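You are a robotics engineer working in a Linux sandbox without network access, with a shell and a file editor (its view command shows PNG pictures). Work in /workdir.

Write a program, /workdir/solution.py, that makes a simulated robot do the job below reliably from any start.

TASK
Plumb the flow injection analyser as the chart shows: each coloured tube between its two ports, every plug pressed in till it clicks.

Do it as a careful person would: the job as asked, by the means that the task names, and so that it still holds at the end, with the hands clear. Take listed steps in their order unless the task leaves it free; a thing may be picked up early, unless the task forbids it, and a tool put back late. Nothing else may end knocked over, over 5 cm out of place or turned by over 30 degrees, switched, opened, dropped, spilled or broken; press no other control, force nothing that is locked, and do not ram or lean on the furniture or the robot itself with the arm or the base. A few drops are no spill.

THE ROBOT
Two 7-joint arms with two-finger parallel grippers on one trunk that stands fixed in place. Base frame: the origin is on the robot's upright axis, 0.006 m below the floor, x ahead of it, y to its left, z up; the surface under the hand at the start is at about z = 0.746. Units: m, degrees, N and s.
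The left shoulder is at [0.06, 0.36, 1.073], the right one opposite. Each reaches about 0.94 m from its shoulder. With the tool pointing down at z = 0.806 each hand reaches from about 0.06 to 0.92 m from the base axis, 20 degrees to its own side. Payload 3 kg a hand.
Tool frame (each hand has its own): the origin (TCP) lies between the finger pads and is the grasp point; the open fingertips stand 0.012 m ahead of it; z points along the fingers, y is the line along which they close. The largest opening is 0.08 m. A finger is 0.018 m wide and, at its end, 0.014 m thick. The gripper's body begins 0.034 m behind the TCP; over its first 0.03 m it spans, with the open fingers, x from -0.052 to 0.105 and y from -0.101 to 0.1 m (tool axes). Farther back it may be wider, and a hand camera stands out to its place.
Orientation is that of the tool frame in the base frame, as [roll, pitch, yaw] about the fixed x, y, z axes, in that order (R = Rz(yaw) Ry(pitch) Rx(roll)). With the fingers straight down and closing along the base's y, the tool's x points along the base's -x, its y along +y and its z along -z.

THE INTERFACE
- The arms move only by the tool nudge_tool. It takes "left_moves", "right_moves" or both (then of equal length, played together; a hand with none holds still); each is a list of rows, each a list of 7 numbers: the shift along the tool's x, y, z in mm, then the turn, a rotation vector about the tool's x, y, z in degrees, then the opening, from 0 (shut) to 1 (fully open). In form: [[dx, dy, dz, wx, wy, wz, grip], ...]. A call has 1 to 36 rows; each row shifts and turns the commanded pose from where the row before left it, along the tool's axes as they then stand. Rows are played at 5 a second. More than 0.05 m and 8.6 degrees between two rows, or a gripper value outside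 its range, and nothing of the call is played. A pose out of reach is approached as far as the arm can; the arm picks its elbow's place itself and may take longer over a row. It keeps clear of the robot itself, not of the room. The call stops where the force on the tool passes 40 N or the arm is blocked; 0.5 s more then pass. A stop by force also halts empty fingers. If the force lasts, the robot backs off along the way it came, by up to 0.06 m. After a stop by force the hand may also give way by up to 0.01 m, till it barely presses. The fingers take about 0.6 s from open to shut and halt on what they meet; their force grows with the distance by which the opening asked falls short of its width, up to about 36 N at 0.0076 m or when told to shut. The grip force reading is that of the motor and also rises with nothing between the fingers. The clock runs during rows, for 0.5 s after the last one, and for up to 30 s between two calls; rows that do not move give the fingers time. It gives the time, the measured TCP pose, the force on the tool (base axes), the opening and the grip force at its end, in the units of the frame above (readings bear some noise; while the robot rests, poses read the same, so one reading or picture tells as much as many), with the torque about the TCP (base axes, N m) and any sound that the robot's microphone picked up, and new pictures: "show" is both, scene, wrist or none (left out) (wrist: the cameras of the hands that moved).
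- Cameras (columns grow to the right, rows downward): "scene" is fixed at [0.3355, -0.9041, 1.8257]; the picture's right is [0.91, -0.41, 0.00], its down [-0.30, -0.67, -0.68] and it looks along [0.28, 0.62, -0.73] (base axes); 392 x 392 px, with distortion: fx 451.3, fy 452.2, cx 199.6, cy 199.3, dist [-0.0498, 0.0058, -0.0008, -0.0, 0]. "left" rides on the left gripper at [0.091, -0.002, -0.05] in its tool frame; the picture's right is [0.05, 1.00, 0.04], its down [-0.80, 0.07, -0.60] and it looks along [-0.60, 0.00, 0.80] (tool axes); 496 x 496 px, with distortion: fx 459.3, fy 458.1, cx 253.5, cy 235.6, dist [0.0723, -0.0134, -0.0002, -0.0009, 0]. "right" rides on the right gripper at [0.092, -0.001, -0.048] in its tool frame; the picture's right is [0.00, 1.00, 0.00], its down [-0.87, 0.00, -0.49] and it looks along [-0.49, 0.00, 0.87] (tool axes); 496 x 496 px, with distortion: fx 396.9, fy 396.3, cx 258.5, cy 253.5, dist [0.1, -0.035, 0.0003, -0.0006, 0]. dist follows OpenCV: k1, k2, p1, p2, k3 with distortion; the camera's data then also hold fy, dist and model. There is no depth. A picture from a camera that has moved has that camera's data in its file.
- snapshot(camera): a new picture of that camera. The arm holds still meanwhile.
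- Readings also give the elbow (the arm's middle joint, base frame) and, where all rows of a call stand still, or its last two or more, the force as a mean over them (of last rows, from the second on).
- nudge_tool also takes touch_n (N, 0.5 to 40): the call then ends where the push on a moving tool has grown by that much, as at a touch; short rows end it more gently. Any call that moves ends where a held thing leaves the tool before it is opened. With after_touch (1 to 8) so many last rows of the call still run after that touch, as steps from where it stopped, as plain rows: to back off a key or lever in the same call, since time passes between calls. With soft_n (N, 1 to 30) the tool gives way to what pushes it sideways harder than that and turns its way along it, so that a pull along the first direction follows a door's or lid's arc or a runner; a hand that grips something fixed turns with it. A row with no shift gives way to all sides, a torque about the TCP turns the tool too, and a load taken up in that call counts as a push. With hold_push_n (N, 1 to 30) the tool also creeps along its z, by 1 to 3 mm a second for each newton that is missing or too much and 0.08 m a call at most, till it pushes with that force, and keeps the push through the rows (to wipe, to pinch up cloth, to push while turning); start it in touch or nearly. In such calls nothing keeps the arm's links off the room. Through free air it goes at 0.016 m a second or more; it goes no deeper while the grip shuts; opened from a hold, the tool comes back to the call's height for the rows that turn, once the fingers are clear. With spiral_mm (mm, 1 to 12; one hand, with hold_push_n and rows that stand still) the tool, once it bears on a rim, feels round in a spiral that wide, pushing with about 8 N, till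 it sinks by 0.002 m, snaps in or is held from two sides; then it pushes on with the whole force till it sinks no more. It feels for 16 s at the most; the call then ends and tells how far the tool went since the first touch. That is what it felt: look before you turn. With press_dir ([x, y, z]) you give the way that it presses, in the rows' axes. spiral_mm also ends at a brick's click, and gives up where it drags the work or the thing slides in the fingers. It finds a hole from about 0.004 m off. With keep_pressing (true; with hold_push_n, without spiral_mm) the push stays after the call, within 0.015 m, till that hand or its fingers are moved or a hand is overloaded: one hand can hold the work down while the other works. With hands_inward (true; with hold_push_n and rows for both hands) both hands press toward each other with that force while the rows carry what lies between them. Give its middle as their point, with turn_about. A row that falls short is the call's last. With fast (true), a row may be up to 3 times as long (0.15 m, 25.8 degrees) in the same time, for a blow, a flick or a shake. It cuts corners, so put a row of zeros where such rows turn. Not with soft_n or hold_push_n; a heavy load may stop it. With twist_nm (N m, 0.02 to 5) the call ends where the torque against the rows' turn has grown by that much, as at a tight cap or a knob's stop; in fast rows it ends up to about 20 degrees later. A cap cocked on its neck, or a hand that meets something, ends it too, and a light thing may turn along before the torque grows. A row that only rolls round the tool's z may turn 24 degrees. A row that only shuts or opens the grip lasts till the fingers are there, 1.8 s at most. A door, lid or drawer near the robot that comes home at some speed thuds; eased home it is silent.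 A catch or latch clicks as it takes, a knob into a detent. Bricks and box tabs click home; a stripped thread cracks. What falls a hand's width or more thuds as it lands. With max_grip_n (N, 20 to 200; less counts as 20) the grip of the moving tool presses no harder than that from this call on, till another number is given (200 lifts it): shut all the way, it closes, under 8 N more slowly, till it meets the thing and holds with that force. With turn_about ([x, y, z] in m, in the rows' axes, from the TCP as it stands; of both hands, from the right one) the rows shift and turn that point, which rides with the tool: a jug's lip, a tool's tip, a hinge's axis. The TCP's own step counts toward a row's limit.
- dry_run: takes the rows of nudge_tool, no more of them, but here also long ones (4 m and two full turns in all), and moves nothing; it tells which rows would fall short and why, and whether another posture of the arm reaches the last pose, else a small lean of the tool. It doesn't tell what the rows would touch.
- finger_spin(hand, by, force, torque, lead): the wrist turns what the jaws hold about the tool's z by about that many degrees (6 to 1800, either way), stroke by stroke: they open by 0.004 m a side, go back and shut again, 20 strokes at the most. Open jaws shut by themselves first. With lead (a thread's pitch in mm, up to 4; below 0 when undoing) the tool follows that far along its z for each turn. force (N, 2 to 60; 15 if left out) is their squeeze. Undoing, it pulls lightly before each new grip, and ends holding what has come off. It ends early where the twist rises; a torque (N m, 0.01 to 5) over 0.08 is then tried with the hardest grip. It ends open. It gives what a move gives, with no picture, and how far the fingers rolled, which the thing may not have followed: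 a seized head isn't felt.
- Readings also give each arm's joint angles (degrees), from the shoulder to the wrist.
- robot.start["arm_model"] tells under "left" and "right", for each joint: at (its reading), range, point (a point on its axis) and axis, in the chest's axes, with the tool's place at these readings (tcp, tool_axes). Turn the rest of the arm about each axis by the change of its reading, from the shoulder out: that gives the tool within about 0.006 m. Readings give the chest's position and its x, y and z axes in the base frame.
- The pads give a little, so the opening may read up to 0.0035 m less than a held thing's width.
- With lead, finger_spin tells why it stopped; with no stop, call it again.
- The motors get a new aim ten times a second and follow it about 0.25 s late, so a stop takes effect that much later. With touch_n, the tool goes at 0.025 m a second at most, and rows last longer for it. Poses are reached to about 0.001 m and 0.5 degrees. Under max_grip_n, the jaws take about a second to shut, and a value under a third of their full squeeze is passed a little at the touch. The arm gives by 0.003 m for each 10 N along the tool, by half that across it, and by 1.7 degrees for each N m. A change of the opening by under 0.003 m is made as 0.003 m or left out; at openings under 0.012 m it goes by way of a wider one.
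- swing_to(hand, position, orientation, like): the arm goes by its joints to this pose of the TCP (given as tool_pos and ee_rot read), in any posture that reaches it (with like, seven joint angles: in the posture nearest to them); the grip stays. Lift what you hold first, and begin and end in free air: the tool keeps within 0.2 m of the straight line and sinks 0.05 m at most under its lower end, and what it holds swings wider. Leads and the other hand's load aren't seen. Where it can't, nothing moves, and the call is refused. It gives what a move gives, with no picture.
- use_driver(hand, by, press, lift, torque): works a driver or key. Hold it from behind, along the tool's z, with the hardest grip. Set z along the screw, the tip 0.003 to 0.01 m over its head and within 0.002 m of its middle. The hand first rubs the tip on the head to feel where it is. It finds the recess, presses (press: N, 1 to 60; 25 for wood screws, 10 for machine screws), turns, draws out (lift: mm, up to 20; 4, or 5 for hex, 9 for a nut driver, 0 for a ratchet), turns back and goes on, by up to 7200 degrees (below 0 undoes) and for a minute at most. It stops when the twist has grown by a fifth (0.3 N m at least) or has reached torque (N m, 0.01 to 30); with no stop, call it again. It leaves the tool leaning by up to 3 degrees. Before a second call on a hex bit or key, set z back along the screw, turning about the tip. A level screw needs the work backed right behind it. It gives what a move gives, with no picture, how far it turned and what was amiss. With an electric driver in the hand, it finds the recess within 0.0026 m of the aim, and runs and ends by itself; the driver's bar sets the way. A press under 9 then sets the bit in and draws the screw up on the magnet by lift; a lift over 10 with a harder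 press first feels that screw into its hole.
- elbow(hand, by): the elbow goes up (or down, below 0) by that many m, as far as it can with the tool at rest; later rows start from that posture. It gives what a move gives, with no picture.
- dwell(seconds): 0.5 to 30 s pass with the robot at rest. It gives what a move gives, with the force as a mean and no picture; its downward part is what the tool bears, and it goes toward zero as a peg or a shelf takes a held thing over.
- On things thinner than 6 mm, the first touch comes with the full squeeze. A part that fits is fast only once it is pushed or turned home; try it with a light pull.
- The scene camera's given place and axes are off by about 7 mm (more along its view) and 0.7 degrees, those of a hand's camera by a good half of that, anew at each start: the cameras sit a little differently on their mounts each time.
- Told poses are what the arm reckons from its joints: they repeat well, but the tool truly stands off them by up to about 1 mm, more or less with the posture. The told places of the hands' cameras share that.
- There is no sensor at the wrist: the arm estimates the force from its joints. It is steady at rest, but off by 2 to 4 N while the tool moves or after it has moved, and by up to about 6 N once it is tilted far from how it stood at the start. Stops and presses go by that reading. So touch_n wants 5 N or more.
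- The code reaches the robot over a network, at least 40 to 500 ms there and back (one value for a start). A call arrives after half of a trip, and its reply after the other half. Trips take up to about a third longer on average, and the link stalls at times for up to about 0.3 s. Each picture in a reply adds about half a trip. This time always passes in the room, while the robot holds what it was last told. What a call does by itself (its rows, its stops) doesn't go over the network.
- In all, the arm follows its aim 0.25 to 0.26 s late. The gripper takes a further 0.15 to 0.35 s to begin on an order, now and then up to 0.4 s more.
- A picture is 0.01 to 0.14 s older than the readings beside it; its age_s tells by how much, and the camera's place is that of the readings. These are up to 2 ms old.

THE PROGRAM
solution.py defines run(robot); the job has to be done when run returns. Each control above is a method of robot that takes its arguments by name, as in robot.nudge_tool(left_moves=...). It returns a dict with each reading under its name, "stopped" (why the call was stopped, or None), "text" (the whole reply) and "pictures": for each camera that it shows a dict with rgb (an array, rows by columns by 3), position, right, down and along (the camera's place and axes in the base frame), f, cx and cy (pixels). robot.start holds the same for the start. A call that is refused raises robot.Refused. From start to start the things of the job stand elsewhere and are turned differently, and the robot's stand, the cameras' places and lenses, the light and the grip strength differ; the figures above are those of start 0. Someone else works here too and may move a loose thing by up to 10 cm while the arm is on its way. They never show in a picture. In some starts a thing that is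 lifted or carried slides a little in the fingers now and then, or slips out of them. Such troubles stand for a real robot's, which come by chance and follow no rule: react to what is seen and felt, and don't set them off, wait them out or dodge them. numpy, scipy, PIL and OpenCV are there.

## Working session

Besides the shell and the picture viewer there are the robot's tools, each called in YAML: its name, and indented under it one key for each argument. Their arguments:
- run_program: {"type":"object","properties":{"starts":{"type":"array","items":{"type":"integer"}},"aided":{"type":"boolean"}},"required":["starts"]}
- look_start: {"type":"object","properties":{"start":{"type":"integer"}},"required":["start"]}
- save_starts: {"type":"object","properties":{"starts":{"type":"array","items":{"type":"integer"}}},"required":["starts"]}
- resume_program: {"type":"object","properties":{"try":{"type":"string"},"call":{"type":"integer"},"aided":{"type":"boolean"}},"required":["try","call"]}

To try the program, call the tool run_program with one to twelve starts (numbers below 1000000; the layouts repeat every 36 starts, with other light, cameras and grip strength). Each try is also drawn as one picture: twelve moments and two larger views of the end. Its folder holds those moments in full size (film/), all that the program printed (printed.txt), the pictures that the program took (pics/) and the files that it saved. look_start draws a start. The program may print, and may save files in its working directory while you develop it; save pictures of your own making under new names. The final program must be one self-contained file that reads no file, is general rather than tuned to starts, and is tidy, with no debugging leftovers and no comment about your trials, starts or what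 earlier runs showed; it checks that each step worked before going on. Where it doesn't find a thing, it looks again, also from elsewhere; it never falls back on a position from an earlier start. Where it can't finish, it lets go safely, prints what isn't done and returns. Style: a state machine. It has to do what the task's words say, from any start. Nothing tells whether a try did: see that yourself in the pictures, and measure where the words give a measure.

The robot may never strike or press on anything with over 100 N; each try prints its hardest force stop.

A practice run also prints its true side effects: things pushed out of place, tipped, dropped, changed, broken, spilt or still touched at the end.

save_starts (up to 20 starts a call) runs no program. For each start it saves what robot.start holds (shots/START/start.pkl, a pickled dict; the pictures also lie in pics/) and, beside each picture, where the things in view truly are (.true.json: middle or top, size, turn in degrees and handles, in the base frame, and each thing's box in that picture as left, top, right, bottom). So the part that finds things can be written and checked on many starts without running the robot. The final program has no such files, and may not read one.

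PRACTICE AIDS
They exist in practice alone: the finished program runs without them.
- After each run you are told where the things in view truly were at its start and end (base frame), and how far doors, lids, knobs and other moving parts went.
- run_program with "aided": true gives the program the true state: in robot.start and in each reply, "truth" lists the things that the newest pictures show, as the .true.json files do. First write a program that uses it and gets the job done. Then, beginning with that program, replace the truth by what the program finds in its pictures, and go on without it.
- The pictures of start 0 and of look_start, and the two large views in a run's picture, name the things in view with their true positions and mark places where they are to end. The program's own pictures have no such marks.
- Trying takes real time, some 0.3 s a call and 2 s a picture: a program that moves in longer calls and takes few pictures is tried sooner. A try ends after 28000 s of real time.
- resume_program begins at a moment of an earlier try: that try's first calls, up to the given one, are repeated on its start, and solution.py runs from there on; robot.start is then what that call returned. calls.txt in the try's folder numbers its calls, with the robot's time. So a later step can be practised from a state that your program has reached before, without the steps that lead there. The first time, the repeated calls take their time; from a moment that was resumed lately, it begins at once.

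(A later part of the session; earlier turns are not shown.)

```bash
cd /workdir && cat src/h_plan.py && sed -n 1,300p src/i_job.py
```

```text
# ---------------------------------------------------------------- grips and plans

# A grip is the tool's pose in the plug's frame. Its slant tips the tool toward its camera.
Hold = namedtuple("Hold", "kind grip hang")
Seat = namedtuple("Seat", "port yaw slant")
Plan = namedtuple("Plan", "cost fitter helper seats")

SPREAD_APART = 12.0  # the helper's slant over the fitter's, which keeps the two hands apart
TETHER = 0.165  # how far a held plug may be from the seated one
BACK_LIMIT = 0.955  # the bottles stand beyond this x


def rear_grip(slant):
    """From behind, in line with the plug."""
    back = 0.0045 + 0.006 * abs(np.sin(np.radians(slant)))
    return Pose(-back * UP, turn(EY, -slant)).backed(0.0055)


def cross_grip(along, slant, depth=0.006):
    """Across the plug, this far toward its tip, with the camera on the tip's side."""
    return Pose(along * UP, turn(EY, -90 - slant)).backed(depth)


def front_grip(slant, scale):
    return cross_grip(BODY_HALF * scale + 0.002 + 0.003 * np.sin(np.radians(slant)), slant, 0.005)


def slant_of(grip):
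    """The slant of a grip across the plug."""
    return float(np.degrees(np.arctan2(-grip.R[2, 2], grip.R[2, 0])))


def furnish(panel, chart=None, chart_half=None):
    """The fixed things that the arms keep clear of."""
    parts = {
        "housing": [(-0.085, -0.18, -0.046), (0.085, 0.18, -0.004)],
        "bar": [(0.085, -0.18, -0.046), (0.145, 0.18, 0.009)],
        "modules": [(0.095, -0.17, 0.0), (0.14, 0.165, 0.036)],
        "pump": [(0.096, 0.12, 0.0), (0.137, 0.161, 0.044)],
    }
    room = {name: Body.block(panel.pose, *panel.scale * np.array(box)) for name, box in parts.items()}
    room["back"] = Body(Pose(UP * panel.table, np.eye(3)), [((BACK_LIMIT, -1, 0), (2, 1, 0.2))])
    if chart is not None:
        room["chart"] = Body.block(chart, -chart_half - 0.01, chart_half + 0.01)
    return room


class Planner:
    """Chooses the hands' poses for the steps in which they work together."""

    def __init__(self, rig, panel):
        self.rig, self.panel = rig, panel
        self.clearing = np.array([0.45, 0.0, panel.table + 0.38])  # free air in front of the analyser

    def seated(self, port, yaw):
        """The pose of a plug that is home in this port."""
        return Pose(self.panel.port(port) + UP * BODY_HALF * self.panel.scale, fingers_down(yaw))

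    def seat(self, fitter, port, facing):
        """The best way to stand over a port, with the tube leaving the hand toward `facing`."""
        options = [((off / 45) ** 2 + abs(slant) / 6, Seat(port, facing + off, slant))
                   for off in range(-105, 106, 15) for slant in (0, 8, -8, 14, -14, 20, -20)]
        return cheapest(options, lambda seat: self.rig.strain(
            {fitter: self.seated(port, seat.yaw).then(rear_grip(seat.slant))}))

    def meeting(self, fitter, helper_grip, slant, first=None):
        """The best (plug, helper) poses for a handover: in the clearing, or beside the first seat."""
        helper, side = OTHER[fitter], SIDE[fitter]
        options = []
        for off, tilt, roll in itertools.product((0, -20, 20, -40), (58, 48, 68), (20, 0, 35)):
            yaw = side * (90 + off)
            place = self.clearing
            if first is not None:
                place = self.panel.port(first.port) - 0.1 * heading(yaw) + 0.125 * UP
            plug = Pose(place, fingers_down(yaw, -tilt - slant))
            cost = abs(off) / 30 + abs(tilt - 58) / 20 + abs(roll - 20) / 40
            options.append((cost, (plug, plug.turned(UP, -side * roll).then(helper_grip))))

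        def strain(option):
            plug, waiting = option
            cost = self.rig.strain({fitter: plug.then(rear_grip(slant)), helper: waiting}, fingers=False)
            if first is not None and cost < np.inf:
                pressing = self.seated(first.port, first.yaw).then(rear_grip(first.slant))
                cost += max(self.rig.strain({fitter: pressing.shifted(UP * lift), helper: waiting})
                            for lift in (0.02, 0.12))
            return cost

        return cheapest(options, strain)

    def link(self, fitter, ports):
        """The best plan for this hand to fit a tube between these ports."""
        best = Plan(np.inf, fitter, OTHER[fitter], None)
        for one, two in (ports, ports[::-1]):
            places = np.array([self.panel.port(one), self.panel.port(two)])
            if norm(places[:, :2] - self.rig.chains[fitter].points[0, :2]).max() > 0.86:
                continue
            cost_one, first = self.seat(fitter, one, -90 * SIDE[fitter])
            cost_two, second = self.seat(fitter, two, bearing(places[0] - places[1]))
            if cost_one + cost_two < best.cost:
                grip = front_grip(max(second.slant, 0) + SPREAD_APART, self.panel.scale)
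                cost = cost_one + cost_two + self.meeting(fitter, grip, second.slant, first)[0]
                best = min(best, best._replace(cost=cost, seats=(first, second)), key=lambda plan: plan.cost)
        return best


# ---------------------------------------------------------------- the job

IN_FINGERS = (0.002, 0.0006, 0.002, 7, 1.5)
SLID_IN_FINGERS = (0.004, 0.001, 0.005, 30, 2.5)
HANGING = (0.022, 0.022, 0.014, 14, 14)
HOVER = 0.012  # the tip's height over the port while it is looked at
NEARBY = (0.003, 0.003, 0.003, 8, 8)
SETBACKS_A_TUBE, ROUNDS, TRIES_A_PORT = 8, 4, 4
FULL_PUSH = 31.0  # newtons


class Job:
    """The state machine. Each state is a method that gives the next one."""

    def __init__(self, robot):
        self.rig = Rig(robot)
        self.panel = self.planner = None
        self.palettes, self.links, self.lying = {}, {}, {}
        self.queue, self.progress = [], {}
        self.colour, self.plans, self.plan = None, {}, None
        self.holds, self.seated = {}, []
        self.setbacks, self.misses = [], 0

    def run(self):
        state = self.survey
        while state is not None:
            state = self.step(state)

    def step(self, state):
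        try:
            return state()
        except Setback as setback:
            print(f"{self.colour or 'analyser'}, {state.__name__}: {setback}")
            self.setbacks.append(state.__name__)
            return self.take_stock if len(self.setbacks) < 2 * SETBACKS_A_TUBE else self.finish

    # ------------------------------------------------------------ helpers

    def cruise(self):
        """A height at which a hanging tube passes over everything."""
        return self.rig.floor + 0.37

    def rest(self, hand):
        return Pose(np.array([0.5, 0.36 * SIDE[hand], self.cruise()]), fingers_down(-40 * SIDE[hand]))

    def witness(self, view, colour=None):
        return Witness(view, self.palettes[view.hand], colour or self.colour, self.panel.scale)

    def held_plug(self, hand):
        return self.rig.pose(hand).then(self.holds[hand].grip.inverse())

    def grips(self, hand, hold):
        """Whether the jaws stand as they should with this hold."""
        if hold.kind == "tube":
            return 0.0006 < self.rig.width(hand) < 0.005
        return -0.0035 < self.rig.width(hand) - 2 * BODY_RADIUS * self.panel.scale < 0.002

    def measure_grip(self, hand, views):
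        """Finds the plug in this hand's fingers anew."""
        guess, witnesses = self.held_plug(hand), [self.witness(view) for view in views]
        fit = fit_plug(witnesses, guess, IN_FINGERS)
        if fit.score < 0.6:
            fit = max(fit, fit_plug(witnesses, guess, SLID_IN_FINGERS, 4), key=lambda fit: fit.score)
        if fit.score < 0.3 or not self.grips(hand, self.holds[hand]):
            raise Setback("the plug doesn't show in the fingers")
        self.holds[hand] = self.holds[hand]._replace(grip=fit.plug.inverse().then(self.rig.pose(hand)))

    def close_on(self, hand, hold):
        self.rig.jaws(hand, SHUT)
        if not self.grips(hand, hold):
            raise Setback(f"the jaws closed to {1000 * self.rig.width(hand):.1f} mm")
        self.holds[hand] = hold

    def let_go(self, hand, opening):
        self.holds.pop(hand, None)
        self.rig.jaws(hand, opening)

    def withdraw(self, hand):
        """Opens a hand and draws it back from whatever it is near, if there is room for that."""
        rig = self.rig
        self.let_go(hand, max(rig.asked[hand], WIDE))
        pose = rig.pose(hand)
        if pose.p[2] < rig.floor + 0.15 or norm(pose.p - rig.pose(OTHER[hand]).p) < 0.25:
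            with contextlib.suppress(Setback):
                rig.go(*([{hand: pose.backed(back).shifted([0, aside * SIDE[hand], up])}] for back, aside, up in
                         ((0.08, 0, 0), (0.05, 0.03, 0), (0, 0, 0.08), (0.03, 0, 0), (0, 0.06, 0.03))), pace=0.015)

    def view_of(self, hand, target, yaw, lean, distance):
        """Takes the camera to look at a target, as near to this way as is easy; the other hand rests."""
        rig, other = self.rig, OTHER[hand]
        options = [(abs(off) / 60 + abs(more) / 20, rig.aimed(hand, target, yaw + off, lean + more, distance))
                   for off in (0, -25, 25, -50, 50, -90, 90, -135, 135, 180) for more in (0, -15, 15)]
        pose = cheapest(options, lambda pose: rig.strain({hand: pose, other: self.rest(other)}))[1]
        if pose is None:
            raise Setback("no place to look from")
        rig.asked[hand] = FULL_OPENING
        rig.travel({hand: pose, other: self.rest(other)}, rig.floor + 0.2)
        return rig.look(hand)

    def overviews(self, x, y, lean, distance):
        """Both cameras look at their own side of the table."""
        rig = self.rig
        rig.asked = dict.fromkeys(HANDS, FULL_OPENING)
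        rig.travel({hand: rig.aimed(hand, [x, y * SIDE[hand], rig.floor], 0, lean, distance) for hand in HANDS})
        return [rig.look(hand) for hand in HANDS]

    def lying_plugs(self, witness):
        screens = [thing for name, thing in self.rig.room.items() if name != "back"]
        return find_lying(witness, self.panel, screens)

    def note_lying(self, views):
        """Notes where the tubes that are still to be fitted lie in these views."""
        for colour in self.unfinished():
            found = max((self.lying_plugs(self.witness(view, colour)) for view in views),
                        key=lambda fits: sum(fit.score for fit in fits))
            if found:
                near = [fit.plug.backed(0.02).p for fit in found if norm(fit.plug.p - found[0].plug.p) < 0.25]
                self.lying[colour] = np.mean(near, axis=0)

    def unfinished(self):
        return [colour for colour in COLOURS if len(self.progress.get(colour, (None, []))[1]) < 2]

    # ------------------------------------------------------------ looking round

    def survey(self):
        """Finds the analyser and sets the cameras right on its ports."""
        rig = self.rig
        views = self.overviews(0.66, 0.27 - 0.03 * (len(self.setbacks) % 4), 20, 0.6)
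        panel = find_panel(views, rig.floor + PANEL_HEIGHT)
        if panel is None:
            views.append(self.view_of(HANDS[len(self.setbacks) % 2], [0.66, 0.0, rig.floor], 0, 20, 0.55))
            panel = find_panel(views[-1:], rig.floor + PANEL_HEIGHT) or find_panel(views, rig.floor + PANEL_HEIGHT)
        if panel is None:
            raise Setback("the analyser doesn't show")
        for hand in HANDS:
            for yaw, lean, distance in ((0, 15, 0.36), (-85, 40, 0.3), (-165, 15, 0.3)):
                views.append(self.view_of(hand, panel.pose.p, yaw * SIDE[hand], lean, distance))
        for _ in range(2):
            panel, fixes, miss = calibrate(views, panel)
        if miss > 0.5:
            raise Setback("the views of the ports disagree")
        for view in views:
            view.correct(fixes[view.hand])
        rig.fixes, rig.floor, rig.room = fixes, panel.table, furnish(panel)
        self.panel, self.planner = panel, Planner(rig, panel)
        self.palettes = {hand: Palette([view for view in views if view.hand == hand], panel) for hand in HANDS}
        return self.study_chart

    def study_chart(self):
        """Reads which ports each tube joins."""
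        for hand, aside in itertools.product(HANDS[::-1], (0.0, -0.13, 0.13)):
            target = [0.97, self.panel.pose.p[1] + aside, self.panel.table + 0.13]
            view = self.view_of(hand, target, -12 * SIDE[hand], 45, 0.62)
            chart = read_chart(view, self.palettes[hand], self.panel)
            if chart is not None:
                break
        else:
            raise Setback("the chart can't be read")
        self.links, self.rig.room = chart[0], furnish(self.panel, *chart[1:])
        order = sorted(self.links, key=lambda colour: np.dot(np.sum(self.links[colour], axis=0), [1, 0.1]))
        self.queue = order * ROUNDS
        return self.next_tube

    def search(self):
        """Looks all over the table for the tube."""
        places = [(0.66, 0.27, 20, 0.6), (0.48, 0.2, 5, 0.5), (0.6, 0.48, 15, 0.55), (0.8, 0.22, 15, 0.5)]
        for place in np.roll(places, -len(self.setbacks), axis=0):
            self.note_lying(self.overviews(*place))
            if self.colour in self.lying:
                return self.pick
        raise Setback("the tube doesn't show anywhere")

    def inspect(self):
        """Looks whether a port that had its plug stands empty again."""
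        self.colour = None
        views = [self.view_of(hand, self.panel.pose.p, 0, lean, 0.42) for hand, lean in zip(HANDS, (5, 30))]
        empty = [port for port in PORTS
                 if any(sight_port(view, self.panel.port(port), 0.003, 0.85) is not None for view in views)]
        for _, seated in self.progress.values():
            seated[:] = [seat for seat in seated if seat.port not in empty]
        return self.next_tube if set(self.unfinished()) & set(self.queue) else self.finish

    # ------------------------------------------------------------ choosing the next step

    def next_tube(self):
        if self.colour is not None:
            self.progress[self.colour] = (self.plan, self.seated)
        self.setbacks = []
        waiting = [colour for colour in self.queue if colour in self.unfinished()]
        if not waiting:
            return self.inspect
        self.colour = waiting[0]
        self.queue.remove(self.colour)
        self.plan, self.seated = self.progress.get(self.colour, (None, []))
        self.plans = {hand: self.planner.link(hand, self.links[self.colour]) for hand in HANDS}
        if all(plan.seats is None for plan in self.plans.values()):
            print(f"{self.colour}: its ports are out of reach")
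            return self.next_tube
        return self.choose

    def can_offer(self, hand, hold, plan):
        """Whether this hold lets the plan's fitter take the plug from behind."""
        seat = plan.seats[len(self.seated)]
        return hand == plan.helper and hold.kind == "front" and 3 < slant_of(hold.grip) - seat.slant < 45

    def best_plan(self, hand, hold):
        """The plan with the least cost, counting how often the tube would have to change hands."""
        def cost(plan):
            if plan.seats is None or self.can_offer(hand, hold, plan):
                return plan.cost
            return plan.cost + (1.5 if hand == plan.fitter else 3.0)

        plan = min(self.plans.values(), key=cost)
        return plan._replace(cost=cost(plan))

    def choose(self):
        """The next step, from what is seated and what the hands hold."""
        if len(self.seated) == 2:
            return self.next_tube
        if len(self.setbacks) >= SETBACKS_A_TUBE:
            return self.put_down if self.holds else self.next_tube
        if not self.holds:
            return self.unplug if self.seated else self.pick if self.colour in self.lying else self.search
        hand, hold = next(iter(self.holds.items()))
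        if self.plan is None:
            self.plan = self.best_plan(hand, hold)
        ready = hand == self.plan.fitter and hold.kind == "rear"
        if len(self.holds) == 2:
            return self.bring_first if ready else self.change_hands
        if self.can_offer(hand, hold, self.plan):
            return self.hand_over
        if self.seated:
            return self.bring_second if ready else self.put_down
        return self.catch

    def take_stock(self):
        """After a setback: feels what the hands still hold. A step that failed twice gets a fresh grip."""
        rig = self.rig
        rig.call("dwell", seconds=1.0)
        for hand in HANDS:
            if hand not in self.holds or not self.grips(hand, self.holds[hand]):
                self.withdraw(hand)
        if not self.links:
            return self.survey if self.panel is None else self.study_chart
        if self.colour is None:
            return self.inspect
        lowest = min((rig.pose(hand).p[2] for hand in self.holds), default=np.inf)
        if lowest < self.panel.z + 0.12 and not self.seated:
            with contextlib.suppress(Setback):
                rig.go([{hand: rig.pose(hand).shifted(0.12 * UP) for hand in HANDS}], pace=0.015)
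        if self.holds and self.setbacks.count(self.setbacks[-1]) % 2 == 0:
            return self.change_hands if len(self.holds) == 2 else self.put_down
        return self.choose

    # ------------------------------------------------------------ taking a tube up

    def grasps(self, witness, plugs):
        """Ways to take the lying tube, each as (cost, (what is gripped, hold))."""
        scale = self.panel.scale
        for plug in plugs:
            plug = Pose(plug.p, frame(plug.R[:, 2], UP))
            for slant, skew in itertools.product((10, 5, 0), (0, -15, 15)):
                hold = Hold("front", front_grip(slant, scale), 0.205)
                yield (10 - slant) / 15 + abs(skew) / 25, (plug.turned(EX, skew), hold)
            for slant, way in itertools.product((0, -15), (0, 180)):
                grip = Pose(np.zeros(3), turn(EX, way)).then(cross_grip(0.0, slant))
                yield 0.8 + abs(slant) / 30 + way / 360, (plug, Hold("body", grip, 0.205))
            for count, place in list(enumerate(trace_tube(witness, plug, 0.07)))[3::2]:
                for slant, way in itertools.product((0, -15, -30), (0, 180)):
                    grip = Pose(np.zeros(3), turn(EX, way)).then(cross_grip(0.0, slant, 0.01))
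                    yield 2.0 + abs(slant) / 30 + way / 360, (place, Hold("tube", grip, 0.205 - 0.005 * count))

    def landing(self, place, hold):
        """The tool's pose for a grasp, with the fingertips just on what the thing lies on."""
        tool = place.then(hold.grip)
        ground = self.panel.table if hold.kind == "tube" else place.p[2] - BODY_RADIUS * self.panel.scale
        lowest = tool.out([[-0.009, 0, FINGERTIP], [0.009, 0, FINGERTIP]])[:, 2].min()
        return tool.backed((lowest - ground) / tool.R[2, 2])

    def pick(self):
        """Takes the tube off the table, by the front of a plug if that can be done."""
        rig, place = self.rig, self.lying.pop(self.colour)
        hand = "left" if place[1] > 0 else "right"
        outward = bearing(place - rig.chains[hand].points[0])
        far = self.witness(self.view_of(hand, place, outward - 100 * SIDE[hand], 18, 0.32))
        plugs = [fit.plug for fit in self.lying_plugs(far)]
        if not plugs:
            raise Setback("the tube isn't where it lay")
        clutter = np.max([self.witness(far.view, colour).image[..., 0] for colour in COLOURS], axis=0)
        soles = np.array([[(x, y * way, FINGERTIP) for x in range(-9, 10, 3) for y in range(9, 29, 3)]
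                          for way in (-1, 1)]) * [0.001, 0.001, 1]

        def strain(option):
            tool = self.landing(*option)
            return 12 * far.view.sample(tool.out(soles), clutter).mean() + rig.strain({hand: tool}, 0.025)

        options = [(cost + self.best_plan(hand, grasp[1]).cost, grasp) for cost, grasp in self.grasps(far, plugs)]
        grasp = cheapest(options, strain)[1]
        if grasp is None:
            raise Setback("the tube can't be reached")
```

```bash
cd /workdir && sed -n 301,600p src/i_job.py; cat src/z_debug.py
```

```text
        place, hold = grasp
        rig.asked[hand] = 0.025
        rig.travel({hand: self.landing(place, hold).shifted(0.045 * UP)}, rig.floor + 0.19)
        near = self.witness(rig.look(hand))
        plug = min(plugs, key=lambda plug: norm(plug.p - place.p))
        if hold.kind == "tube":
            across = place.out(np.outer(np.linspace(-0.005, 0.005, 11), EY))
            there = near.view.sample(across[None], near.image)[..., 0].max() > 0.4
        else:
            fit = fit_plug([near, far], plug, (0.0015, 0.002, 0.002, 6, 6))
            there = fit.scores[0] > SURE
            place = fit.plug.then(plug.inverse().then(place))
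        self.lying[self.colour] = plug.backed(0.02).p
        if not there:
            raise Setback("the tube has been moved")
        tool = self.landing(place, hold)
        rig.move(hand, tool.shifted(0.004 * UP))
        if rig.shift(hand, tool.p - 0.003 * UP - rig.pose(hand).p, CREEP, touch_n=6):
            rig.shift(hand, 0.0003 * UP, CREEP)
        if hold.kind != "tube":
            hold = hold._replace(grip=Pose(place.into(rig.pose(hand).p) * [1, 0, 1], hold.grip.R))
        self.close_on(hand, hold)
        self.plan = None
        del self.lying[self.colour]
        rig.move(hand, tool.shifted(0.02 * UP))
        over = np.mean([plug.p for plug in plugs], axis=0) - 0.04 * heading(outward)
        rig.go(*([{hand: Pose(over - back * heading(outward), tool.R).at_height(rig.floor + 0.25)}]
                 for back in (0.0, 0.04, 0.08)), pace=0.03)
        return self.choose

    # ------------------------------------------------------------ from hand to hand

    def catch(self):
        """The free hand takes the hanging plug by its front."""
        rig = self.rig
        (holder, hold), = self.holds.items()
        catcher, side = OTHER[holder], SIDE[holder]
        toward_camera = hold.kind != "rear" and hold.grip.R[2, 0] < 0
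        R = fingers_down(50 * side, -20) if toward_camera else fingers_down(-90 * side, -5)
        top = Pose(self.planner.clearing + 0.09 * UP, R)
        guess = Pose(top.out([0.04 if toward_camera else -0.03, 0, 0]) - hold.hang * UP, fingers_down(0))
        slant = SPREAD_APART + (max(self.plan.seats[int(hold.kind == "rear")].slant, 0)
                                if catcher == self.plan.helper else 0)
        grip = front_grip(slant, self.panel.scale)

        def tool_at(plug, yaw):
            lean = plug.R[:, 2] - 0.5 * heading(yaw + 90) * (plug.R[:, 2] @ heading(yaw + 90))
            return Pose(plug.p, frame(lean, -heading(yaw))).then(grip)

        def approach(plug):
            options = [(abs(off) / 30, side * (50 + off)) for off in (0, -15, 15, -30, 30)]
            yaw = cheapest(options, lambda yaw: rig.strain({holder: top, catcher: tool_at(plug, yaw)}))[1]
            if yaw is None:
                raise Setback("the hanging plug can't be reached")
            return yaw

        rig.asked[catcher] = 0.04
        rig.travel({holder: top, catcher: tool_at(guess, approach(guess)).backed(0.11)}, self.cruise() - 0.08)
        rig.call("dwell", seconds=1.0)
        plug, spread, seeds = guess, HANGING, 8
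        for _ in range(5):
            fit = fit_plug([self.witness(rig.look(hand)) for hand in (catcher, holder)], plug, spread, seeds)
            if fit.score < SURE and spread is HANGING:
                raise Setback("no plug hangs from the hand")
            if fit.score < SURE:
                spread, seeds = HANGING, 8
                continue
            still = spread is NEARBY and norm(fit.plug.p - plug.p) < 0.003
            if spread is HANGING:
                yaw = approach(fit.plug)
            plug, spread, seeds = fit.plug, NEARBY, 2
            if still:
                break
            rig.move(catcher, tool_at(plug, yaw).backed(0.04), pace=0.02)
        else:
            raise Setback("the hanging plug doesn't come to rest")
        rig.move(catcher, tool_at(plug, yaw))
        self.close_on(catcher, Hold("front", grip, 0.205))
        return self.choose

    def side_by_side(self, holder, wanted):
        """Legs that bring the hand that caught the lower plug round to a pose beside the holder."""
        rig, catcher = self.rig, OTHER[holder]
        low = self.planner.clearing - 0.11 * UP + 0.05 * SIDE[holder] * EY
        goals = {hand: pose.shifted(low - wanted[holder].p) for hand, pose in wanted.items()}
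        if rig.pose(catcher).p[2] > rig.pose(holder).p[2] - 0.08:
            return [goals]
        halfway = {hand: rig.chains[hand].between(rig.pose(hand), pose, 0.5) for hand, pose in goals.items()}
        aside = 0.12 * unit((wanted[catcher].p - wanted[holder].p) * [1, 1, 0]) - 0.06 * UP
        halfway[catcher] = Pose(halfway[holder].p + aside, halfway[catcher].R)
        return [halfway, goals]

    def change_hands(self):
        """The hand that caught the lower plug lifts it, and the first hand lets its end down."""
        rig = self.rig
        holder, catcher = self.holds
        side = SIDE[holder]
        wanted = {holder: Pose(np.zeros(3), rig.pose(holder).R),
                  catcher: Pose(np.array([0.0, -0.12 * side, 0.06]), fingers_down(75 * side, 60))}
        rig.go(self.side_by_side(holder, wanted))
        self.let_go(holder, 0.04)
        rig.go([{holder: rig.pose(holder).shifted([0, 0.09 * side, 0.07]),
                 catcher: rig.pose(catcher).at_height(self.cruise())}], pace=0.02)
        return self.choose

    def hand_over(self):
        """The helper offers its plug, and the fitter takes it from behind."""
        rig, plan = self.rig, self.plan
        fitter, helper = plan.fitter, plan.helper
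        slant = plan.seats[len(self.seated)].slant
        meeting = self.planner.meeting(fitter, self.holds[helper].grip, slant, *self.seated)[1]
        if meeting is None:
            raise Setback("the hands can't meet")
        plug, offering = meeting
        grip = rear_grip(slant)
        rig.asked[fitter] = WIDE
        if self.seated:
            rig.travel({fitter: plug.then(grip).backed(0.13)})
            rig.move(helper, offering, pace=0.02)
        else:
            rig.travel({fitter: plug.then(grip).backed(0.13), helper: offering}, self.cruise())
        views = []
        for backs, pace in (((0.06, 0.028), 0.02), ((0.024, 0.0), SLOW)):
            views.insert(0, rig.look(fitter))
            self.measure_grip(helper, views)
            held = self.held_plug(helper)
            plug = Pose(held.p, frame(held.R[:, 2], plug.R[:, 0]))
            rig.go([{fitter: plug.then(grip).backed(back)} for back in backs], pace=pace)
        self.close_on(fitter, Hold("rear", grip, 0.18))
        self.let_go(helper, WIDE)
        rig.move(helper, rig.pose(helper).backed(0.03).shifted(0.03 * plug.R[:, 2]), pace=0.015)
        return self.choose

    # ------------------------------------------------------------ at the ports

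    def seat(self):
        return self.plan.seats[len(self.seated)]

    def over_port(self, height):
        """The fitter's pose that holds its plug upright with the tip this high over its port."""
        seat, lift = self.seat(), (height + TIP_LENGTH * self.panel.scale) * UP
        return self.planner.seated(seat.port, seat.yaw).shifted(lift).then(self.holds[self.plan.fitter].grip)

    def bring_first(self):
        """Both hands carry the tube to its first port."""
        rig, plan = self.rig, self.plan
        first, second = plan.seats
        meeting = self.planner.meeting(plan.fitter, self.holds[plan.helper].grip, second.slant, first)[1]
        if meeting is None:
            raise Setback("the helper has no place to wait")
        low = {plan.fitter: self.over_port(HOVER), plan.helper: meeting[1]}
        high = {hand: pose.shifted(0.12 * UP) for hand, pose in low.items()}
        rig.go([*self.side_by_side(plan.fitter, low), high])
        rig.go([low], pace=0.015)
        return self.line_up

    def bring_second(self):
        """The fitter carries the free plug to its port, and the helper goes to watch."""
        rig, plan = self.rig, self.plan
        port, low = self.panel.port(self.seat().port), self.over_port(HOVER)
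        span = norm(port - self.panel.port(self.seated[0].port))
        high = low.at_height(port[2] + np.clip(np.sqrt(max(TETHER ** 2 - span ** 2, 0)), 0.07, 0.135))
        options = [(abs(off + 20) / 40 + abs(lean - 58) / 20 + (distance - 0.24) * 15,
                    rig.aimed(plan.helper, port + 0.03 * UP, SIDE[plan.fitter] * (90 + off), lean, distance))
                   for off in (-40, -20, 0, 20) for lean in (48, 58, 66) for distance in (0.24, 0.28, 0.33)]
        watching = cheapest(options, lambda pose: max(rig.strain({plan.fitter: tool, plan.helper: pose})
                                                      for tool in (low, high)))[1]
        if watching is None:
            raise Setback("the helper has no place to watch from")
        aside = watching.shifted([0, -0.08 * SIDE[plan.fitter], 0.03])
        rig.go([{plan.fitter: high, plan.helper: aside}], [{plan.helper: aside}, {plan.fitter: high}],
               [{plan.helper: aside.shifted([0, -0.1 * SIDE[plan.fitter], 0])}, {plan.fitter: high}], pace=0.03)
        rig.go([{plan.fitter: low, plan.helper: watching}], pace=0.015)
        return self.line_up

    def line_up(self):
        """Both cameras see the plug and the ports together; the plug is set upright over its port."""
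        rig, plan = self.rig, self.plan
        ports = sorted(PORTS, key=lambda port: norm(self.panel.port(port) - self.panel.port(self.seat().port)))
        views = [rig.look(plan.fitter), rig.look(plan.helper)]
        for view in views:
            anchor(view, self.panel, ports)
        self.measure_grip(plan.fitter, views)
        for height in (0.007, 0.004, 0.0015):
            rig.move(plan.fitter, self.over_port(height), pace=0.004)
        return self.press

    def press(self):
        """Feeds the tip into the bore and presses till it clicks; after a miss it feels for the bore."""
        rig, hand = self.rig, self.plan.fitter
        mouth, clicks = self.over_port(0.0).p, rig.clicks
        rig.shift(hand, mouth - 0.006 * UP - rig.pose(hand).p, CREEP, touch_n=6)
        if self.misses % 2:
            down = -UP @ rig.pose(hand).R
            rig.play({hand: [np.zeros(6)] * 3}, hold_push_n=10, spiral_mm=3, press_dir=down.tolist())
            mouth[:2] = rig.pose(hand).p[:2]
        aim = rig.pose(hand).p[2]
        for _ in range(12):
            push, off = rig.force(hand)[2], mouth - rig.pose(hand).p
            if rig.clicks > clicks or push > (FULL_PUSH if off[2] > 0.0012 else 12.0):
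                break
            step = 0.003 if push < 24 else 0.002
            stopped = rig.shift(hand, off * [1, 1, 0] - step * UP, 0.002)
            aim = rig.pose(hand).p[2] if stopped else aim - step
        rig.shift(hand, (rig.pose(hand).p[2] - aim) * UP, 0.004)
        return self.release if rig.clicks > clicks else self.draw_back

    def draw_back(self):
        """No click came: the plug is lifted off its port for another try."""
        rig, hand = self.rig, self.plan.fitter
        rig.shift(hand, 0.025 * UP, 0.003)
        self.misses = (self.misses + 1) % TRIES_A_PORT
        if not self.misses:
            raise Setback("the plug doesn't go in")
        rig.move(hand, self.over_port(0.008))
        return self.line_up

    def release(self):
        rig, hand = self.rig, self.plan.fitter
        self.seated.append(self.seat())
        self.misses = 0
        self.let_go(hand, AJAR)
        rig.go(*([{hand: rig.pose(hand).shifted(lift * UP)}] for lift in (0.13, 0.08, 0.04)), pace=0.02)
        return self.choose

    # ------------------------------------------------------------ going back a step, and the end

    def unplug(self):
        """The tube's other end is loose, so the seated plug is drawn out to begin anew with it in hand."""
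        rig, hand = self.rig, self.plan.fitter
        port = self.seated[0].port
        witness = self.witness(self.view_of(hand, self.panel.port(port), 0, 5, 0.3))
        yaws = range(0, 360, 15)
        rays = np.array([[radius * heading(yaw) + (0.03 + radius) * UP for radius in (0.012, 0.016, 0.02)]
                         for yaw in yaws])
        tube = witness.view.sample(self.panel.port(port) + rays, witness.image)[..., 0].mean(1)
        seat = min((self.planner.seat(hand, port, yaws[tube.argmax()] + way) for way in (0, 180)),
                   key=lambda pair: pair[0])[1] or self.seated[0]
        grip = rear_grip(seat.slant)
        tool = self.planner.seated(port, seat.yaw).then(grip)
        rig.asked[hand] = 0.026
        rig.travel({hand: tool.shifted(0.1 * UP)}, rig.floor + 0.2)
        rig.move(hand, tool.shifted(0.02 * UP))
        rig.move(hand, tool, pace=0.004, touch_n=12)
        self.close_on(hand, Hold("rear", grip, 0.18))
        self.seated.clear()
        rig.shift(hand, 0.03 * UP, 0.003)
        rig.move(hand, tool.shifted(0.12 * UP), pace=0.015)
        return self.choose

    def put_down(self):
        """Lays the held end down: on a free part of the table, or close by if the other end is seated."""
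        rig = self.rig
        if len(self.holds) == 2:
            return self.change_hands
        hand, = self.holds
        if self.seated:
            with contextlib.suppress(Setback):
                rig.go(*([{hand: rig.pose(hand).at_height(self.panel.z + height)}] for height in (0.04, 0.06, 0.09)),
                       pace=SLOW)
        else:
            taken = np.array([*self.lying.values(), *map(self.panel.port, PORTS)])
            spots = level_grid((0.36, 0.47), (0.12, 0.45), rig.floor + 0.04, 0.05).reshape(-1, 3) * [1, SIDE[hand], 1]
            spot = Pose(spots[cdist(spots, taken).min(1).argmax()], self.rest(hand).R)
            rig.travel({hand: spot.shifted([0, -0.12 * SIDE[hand], 0.23]), OTHER[hand]: self.rest(OTHER[hand])},
                       self.cruise())
            rig.move(hand, spot, pace=0.015)
            self.lying[self.colour] = spot.p - [0, 0.04 * SIDE[hand], 0.035]
        self.withdraw(hand)
        return self.choose

    def finish(self):
        """Takes the hands clear and tells what is left undone."""
        for hand in HANDS:
            with contextlib.suppress(Setback):
                self.withdraw(hand)
        with contextlib.suppress(Setback):
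            self.rig.travel({hand: self.rest(hand) for hand in HANDS}, self.rig.floor + 0.25)
        missing = self.unfinished()
        print("not plumbed: " + ", ".join(missing) if missing else "all tubes are plumbed")


def run(robot):
    Job(robot).run()


# ======== DEBUG ========
import pickle, time, io, os, traceback, builtins, base64, zlib
np.set_printoptions(precision=4, suppress=True, linewidth=220)
T0 = time.time()
D = dict(calls=0, pics=0, truth=None, job=None, fits=[], steps=0)
def log(*a):
    with open('log.txt', 'a') as f: builtins.print(*a, file=f)
def print(*a):
    D['n'] = D.get('n', 0) + 1; log('!!', *a)
    if 'plumbed' in str(a[0]): builtins.print(*a, f"({D['n'] - 1} setbacks)")
class _P(pickle.Pickler):
    def persistent_id(self, o):
        if isinstance(o, type) and o in (Pose, Panel, Palette, Body, Hold, Seat, Plan, Chain, Fit, View, Witness, Rig, Planner): return o.__name__
        if o is D.get('robot'): return '_robot'
class _U(pickle.Unpickler):
    def persistent_load(self, n): return D['robot'] if n == '_robot' else globals()[n]
def dump(o, f):
    with open(f, 'wb') as h: _P(h, 4).dump(o)
_call = Rig.call
def call(self, control, **kw):
    r = _call(self, control, **kw); D['calls'] += 1; l = self.reply
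    extra = [x[:260] for x in l['text'].split('\n') if not x.startswith(('left_', 'right_', 'chest', 'time')) and 'joints allow' not in x]
    hs = [h for h in HANDS if h + '_moves' in kw or kw.get('hand') == h]
    log(f"#{D['calls']} t={l['time']} [{time.time()-T0:.0f}s] {control} {max([len(kw.get(h+'_moves',[])) for h in HANDS])}", {k: v for k, v in kw.items() if 'moves' not in k} or '', extra or '')
    for h in hs:
        p = self.pose(h); q = self.chains[h].reach(p)
        log(f"     {h[0]} {p.p} yaw {self.chains[h].yaw(p):.0f} tilt {angle_between(p.R[:,2],-UP):.1f} F{l[h+'_ft_force']} w {l[h+'_width']} g {l[h+'_grasp_force']} q{np.round(l[h+'_joint angles']).astype(int).tolist()} dq {None if q is None else int(np.abs(np.degrees(q)-l[h+'_joint angles']).max())}")
    return r
Rig.call = call
def look(self, hand):
    r = self.robot.snapshot(camera=hand); D['calls'] += 1; D['pics'] += 1
    v = View(r["pictures"][hand], hand, self.fixes[hand], [self.body(each) for each in HANDS]); v.n = D['calls']
    v.state = {k: x for k, x in self.reply.items() if k not in ('pictures', 'arm_model', 'truth', 'text')}; v.truth = r.get('truth')
    b = v.bodies; v.bodies = [Body(x.pose, x.boxes) for x in b]; dump(v, f"v{v.n:04d}.pkl"); v.bodies = b
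    log(f"#{D['calls']} look {hand}")
    return v
Rig.look = look
_fit = fit_plug
def fit_plug(ws, guess, spread, seeds=1):
    r = _fit(ws, guess, spread, seeds)
    if spread is not LYING:
        c = D['job'].colour; tr = [t for w in ws for t in (w.view.truth or []) if t['name'].startswith(f'{c} l')]
        t = min(tr, key=lambda t: norm(t['centre'] - r.plug.p), default=None)
        log(f"     fit{len(D['fits'])} v{[w.view.n for w in ws]} {r.score:.2f} {r.scores.round(2)} d={(1000*guess.into(r.plug.p)).round(1)} lean={np.degrees(r.plug.R[:,2]@guess.R[:,:2]).round(1)} at {r.plug.p} tilt {angle_between(r.plug.R[:,2],-UP):.1f}",
            '' if t is None else f"TRUE err {(1000*(r.plug.backed(-.0015).p-t['centre'])).round(1)} tilt {t.get('tilt')}")
        D['fits'].append(dict(views=[(w.view.n, w.view.eye) for w in ws], guess=guess, spread=spread, seeds=seeds, fit=r, colour=c, state=D['state']))
    return r
_anchor = anchor
def anchor(*a):
    r = _anchor(*a); log('     anchor', None if r is None else (1000 * r).round(2)); return r
_play = Rig.play
def play(self, steps, **k):
    a = {h: (self.pose(h), self.joints(h)) for h in HANDS}; r = _play(self, steps, **k)
    with open('moves.pkl', 'ab') as f: _P(f, 4).dump((D['calls'], a, steps, {h: (self.pose(h), self.joints(h)) for h in HANDS}, r))
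    return r
Rig.play = play
_move = Rig.move
def move(self, hand, pose, *a, **k):
    _move(self, hand, pose, *a, **k); log('     off', (1000 * (self.pose(hand).p - pose.p)).round(1), 'tip', (1000 * (self.pose(hand).backed(-.03).p - pose.backed(-.03).p)).round(1))
Rig.move = move
_step = Job.step
def step(self, state):
    D['job'] = self; n = D['state'] = state.__name__
    if n not in ('choose',):
        log(f"== {self.colour} {n} after call {D['calls']} t={self.rig.reply['time']} holds { {h:(x.kind,(1000*x.grip.p).round(1).tolist(),round(slant_of(x.grip))) for h,x in self.holds.items()} } plan {self.plan and (round(self.plan.cost,1),self.plan.fitter,[(s.port,round(s.yaw),s.slant) for s in self.plan.seats])}")
        rep = self.rig.reply; self.rig.reply = {k: x for k, x in rep.items() if k not in ('pictures', 'arm_model', 'truth')}
        dump((self.__dict__, n), f"s{D['calls']:04d}.pkl"); self.rig.reply = rep
        dump(D['fits'], 'fits.pkl')
    if n == 'press': log('     mouth', self.over_port(0.0).p)
    if STOP(self, n): return None
    return _step(self, state)
Job.step = step
def run(robot):
    D['robot'] = robot
    try:
        if RESUME:
            job = Job.__new__(Job); d, n = _U(io.BytesIO(zlib.decompress(base64.b64decode(RESUME[1])))).load()
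            job.__dict__.update(d); job.rig.reply = robot.start; D['calls'] = RESUME[0]; D['job'] = job; D['state'] = 'x'
            state = EXPERIMENT(job) if EXPERIMENT else getattr(job, n)
            while state is not None: state = job.step(state)
        else:
            Job(robot).run()
    except Exception:
        builtins.print(traceback.format_exc()[-900:]); log(traceback.format_exc())
    dump(D['fits'], 'fits.pkl')
    log('END', time.time() - T0)
STOP = lambda job, n: False
RESUME = EXPERIMENT = None
```

```bash
cd /workdir && ls runs | tail -30 && ls runs/011_start0 | grep -v -E '^(v|s)[0-9]{4}' && ls runs/011_start0/film && cat tl.py off.py t_plan.py t_null.py
```

```text
002_start1
004_start0
005_start0
006_start0
007_start0
007_start1
007_start15
007_start16
007_start2
007_start20
007_start22
007_start3
007_start5
007_start6
007_start7
007_start9
008_start0
009_start0
010_start15
011_start0
011_start15
011_start20
011_start22
011_start3
011_start7
012_start22
013_start22
calls.txt
film
film.png
fits.pkl
log.txt
pics
printed.txt
solution.py
00_0s.png
01_50s.png
02_102s.png
03_150s.png
04_258s.png
05_372s.png
06_570s.png
07_782s.png
08_965s.png
09_1128s.png
10_1397s.png
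11_1593s.png
# tl.py RUNGLOB [maxlen]: compact timeline
import sys,glob,re
AB=dict(survey='sv',study_chart='ch',search='se',pick='PK',catch='CA',change_hands='CH',hand_over='HO',bring_first='B1',bring_second='B2',line_up='l',press='p',release='OK',draw_back='x',unplug='UN',put_down='PD',inspect='INS',finish='FIN')
for run in sorted(glob.glob('runs/'+sys.argv[1]),key=lambda r:(r[:8],int(r.split('start')[1]))):
    out=[];cur=None;end=''
    for l in open(run+'/log.txt'):
        if l.startswith('=='):
            w=l.split();c,s,n=w[1],w[2],w[5]
            if s in('next_tube','take_stock'):
                if s=='next_tube': cur=None
                continue
            if c!=cur: out.append([c[:3]+':']);cur=c
            a=AB.get(s,s)
            if s=='bring_first' and not any('{' in x for x in out[-1]): a='{'+re.sub(r"[ '()\[\]]|eft|ight",'',l.split('plan ')[1].strip())+'}'+a
            if s!='press': out[-1].append(a+(n if s not in('release','draw_back') else ''))
        elif l.startswith('!!') and out: out[-1].append('!'+l.split(':',1)[-1].strip().replace('no clear way','NCW').replace('the ','')[:14]+'!')
        elif l.startswith('END'): end=l.split('.')[0]
    print(run,end)
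    for o in out[:int(sys.argv[3]) if len(sys.argv)>3 else 9]:
        if o[0]!='Non:' or len(o)>3: print('  ',' '.join(o)[:int(sys.argv[2]) if len(sys.argv)>2 else 230])
import glob,pickle,time,re,os,sys
MODS=sorted(f for f in glob.glob('/workdir/src/[a-y]_*.py'))
for _f in MODS: exec(compile(open(_f).read(),_f,'exec'))
from PIL import Image
np.set_printoptions(precision=4,suppress=True,linewidth=200)
S7=[0,1,2,3,5,6,7,9,15,16,20,22]
def L(f): return pickle.load(open(f,'rb'))
def load7(s):
    pv,fx,tz=L(f'v/cal{s}.pkl')
    fs=sorted(glob.glob(f'runs/007_start{s}/*.pkl'))
    V=[View(L(f),h,fx[h]) for f in fs for h in [f.split('_')[-1][:-4]] if h in fx]
    return V,Panel(pv),tz
def save(im,f='v/a.png'): Image.fromarray(np.clip(im,0,255).astype(np.uint8)).save(f)
def rect(v,pose,xr,yr,res,grid=0.02):
    g=pose.out(level_grid(xr,yr,0,res)); im=np.ascontiguousarray(v.sample(g)*v.shows(g)[...,None]).astype(np.uint8)
    if grid:
        ov=im.copy()
        for t in np.arange(np.ceil(yr[0]/grid)*grid,yr[1],grid):
            u=int(round((t-yr[0])/res)); cv2.line(ov,(u,0),(u,9999),(0,255,255),1); cv2.putText(im,f'{t*1000:.0f}',(u,10),0,0.35,(255,0,0))
        for t in np.arange(np.ceil(xr[0]/grid)*grid,xr[1],grid):
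            u=int(round((t-xr[0])/res)); cv2.line(ov,(0,u),(9999,u),(0,255,255),1); cv2.putText(im,f'{t*1000:.0f}',(0,u),0,0.35,(255,0,0))
        im=cv2.addWeighted(im,.8,ov,.2,0)
    return im
def tile(ims,cols):
    ims=[np.dstack([i]*3) if i.ndim==2 else i for i in ims]
    ims=ims+[ims[0]*0]*(-len(ims)%cols)
    return np.vstack([np.hstack(ims[i:i+cols]) for i in range(0,len(ims),cols)])
def tool_of(st,h): return Pose(np.array(st[h+'_tool_pos']),Rotation.from_euler('xyz',st[h+'_ee_rot'],degrees=True).as_matrix())
def hands_of(st): return [Body(tool_of(st,h),hand_shape(round(st[h+'_width']*1000))[0]) for h in HANDS]
def draw(w,plug,size=360,half=None,others=()):
    v=w.view; c=v.project(plug.p+plug.R[:,2]*.004); half=half or max(12,0.026*v.focal[0]/norm(plug.p-v.eye.p))
    k=size/2/half; M=np.array([[k,0,size/2-k*c[0]],[0,k,size/2-k*c[1]]])
    im=cv2.warpAffine(v.rgb,M,(size,size),flags=cv2.INTER_CUBIC)
    for q,col in [(o,(255,255,0)) for o in others]+[(plug,None)]:
        P=w.outline(q.p[None],q.R[None,:,2])[0][0]; wt=w.weights(q.p,q.R[:,2])
        for u,x in zip(v.project(P)*k+M[:,2],wt): cv2.circle(im,tuple(np.clip(u,-999,999).round().astype(int).tolist()),1 if col else 2,col or ((0,255,0) if x else (255,0,255)),-1)
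    return im
def label(im,t):
    for i,l in enumerate(t.split('\n')):
        cv2.putText(im,l,(3,12+13*i),0,0.42,(0,0,0),3);cv2.putText(im,l,(3,12+13*i),0,0.42,(255,255,255),1)
    return im
class _U(pickle.Unpickler):
    def persistent_load(self,n): return None if n=='_robot' else globals()[n]
def U(f): return _U(open(f,'rb')).load()
def state_of(run): return U(sorted(glob.glob(run+'/s[0-9]*.pkl'))[-1])[0]
def witnesses(run,rec,st):
    ws=[]
    for n,eye in rec['views']:
        v=U(f'{run}/v{n:04d}.pkl'); v.eye=eye; ws.append(Witness(v,st['palettes'][v.hand],rec['colour'],st['panel'].scale))
    return ws
def moves(run):
    f=open(run+'/moves.pkl','rb');out=[]
    while True:
        try: out.append(_U(f).load())
        except EOFError: return out
from off import *
class R: start=L('shots/0/start.pkl')
rig=Rig(R)
P=L('v/panels.pkl')
for s in map(int,sys.argv[1:]):
    p=Panel(P[s]); rig.floor=p.table; rig.room=furnish(p); pl=Planner(rig,p)
    print(s,p.values[:4])
    CH={'b':((0,0),(1,0)),'y':((0,1),(1,1)),'r':((0,2),(2,1)),'g':((1,2),(2,0)),'o':((2,2),(3,0)),'p':((3,1),(4,0)),'k':((4,1),(4,2))}
    for c,ports in CH.items():
        t=time.time();r=[pl.link(h,ports) for h in HANDS]
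        print('  ',c,' | '.join(f'{q.cost:5.1f} '+(' '.join(f'{x.port[0]}{x.port[1]}:{wrap(x.yaw):4.0f}/{x.slant:3d}' for x in q.seats) if q.seats else ' '*23) for q in r),'%.1fs'%(time.time()-t))
from off import *
ch=state_of('runs/011_start22')['rig'].chains
print(np.degrees([ch['left'].low,ch['left'].high,ch['left'].home]).round())
M=moves('runs/013_start22')
def sim(c,q,rows,g,margin,W,gl):
    pose=c.forward(q)[0]
    for r in rows:
        pose=pose.then(Pose(r[:3]/1000,Rotation.from_rotvec(r[3:],degrees=True).as_matrix()))
        for it in range(4):
            tool,pts,ax=c.forward(q);spin=pose.R@tool.R.T
            miss=np.concatenate([pose.p-tool.p,.15*(spin-spin.T)[[2,0,1],[1,2,0]]]);J=np.vstack([np.cross(ax,tool.p-pts).T,.3*ax.T])
            inv=W[:,None]*J.T@np.linalg.inv(J*W@J.T+1e-4*np.eye(6))
            d=gl*(np.clip(q,c.low+margin,c.high-margin)-q)+g*(c.home-q)
            q=np.clip(q+inv@miss+(d-inv@J@d)*(it<1),c.low,c.high)
    return q
for n,a,steps,b,_ in M:
    c=ch['left'];print(n,np.degrees(a['left'][1][[0,2]]).round(),'->',np.degrees(b['left'][1][[0,2]]).round(),*[np.degrees(sim(c,a['left'][1],steps['left'],g,.15,np.ones(7),.5)[[0,2]]).round() for g in(0,.01,.03)])
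```

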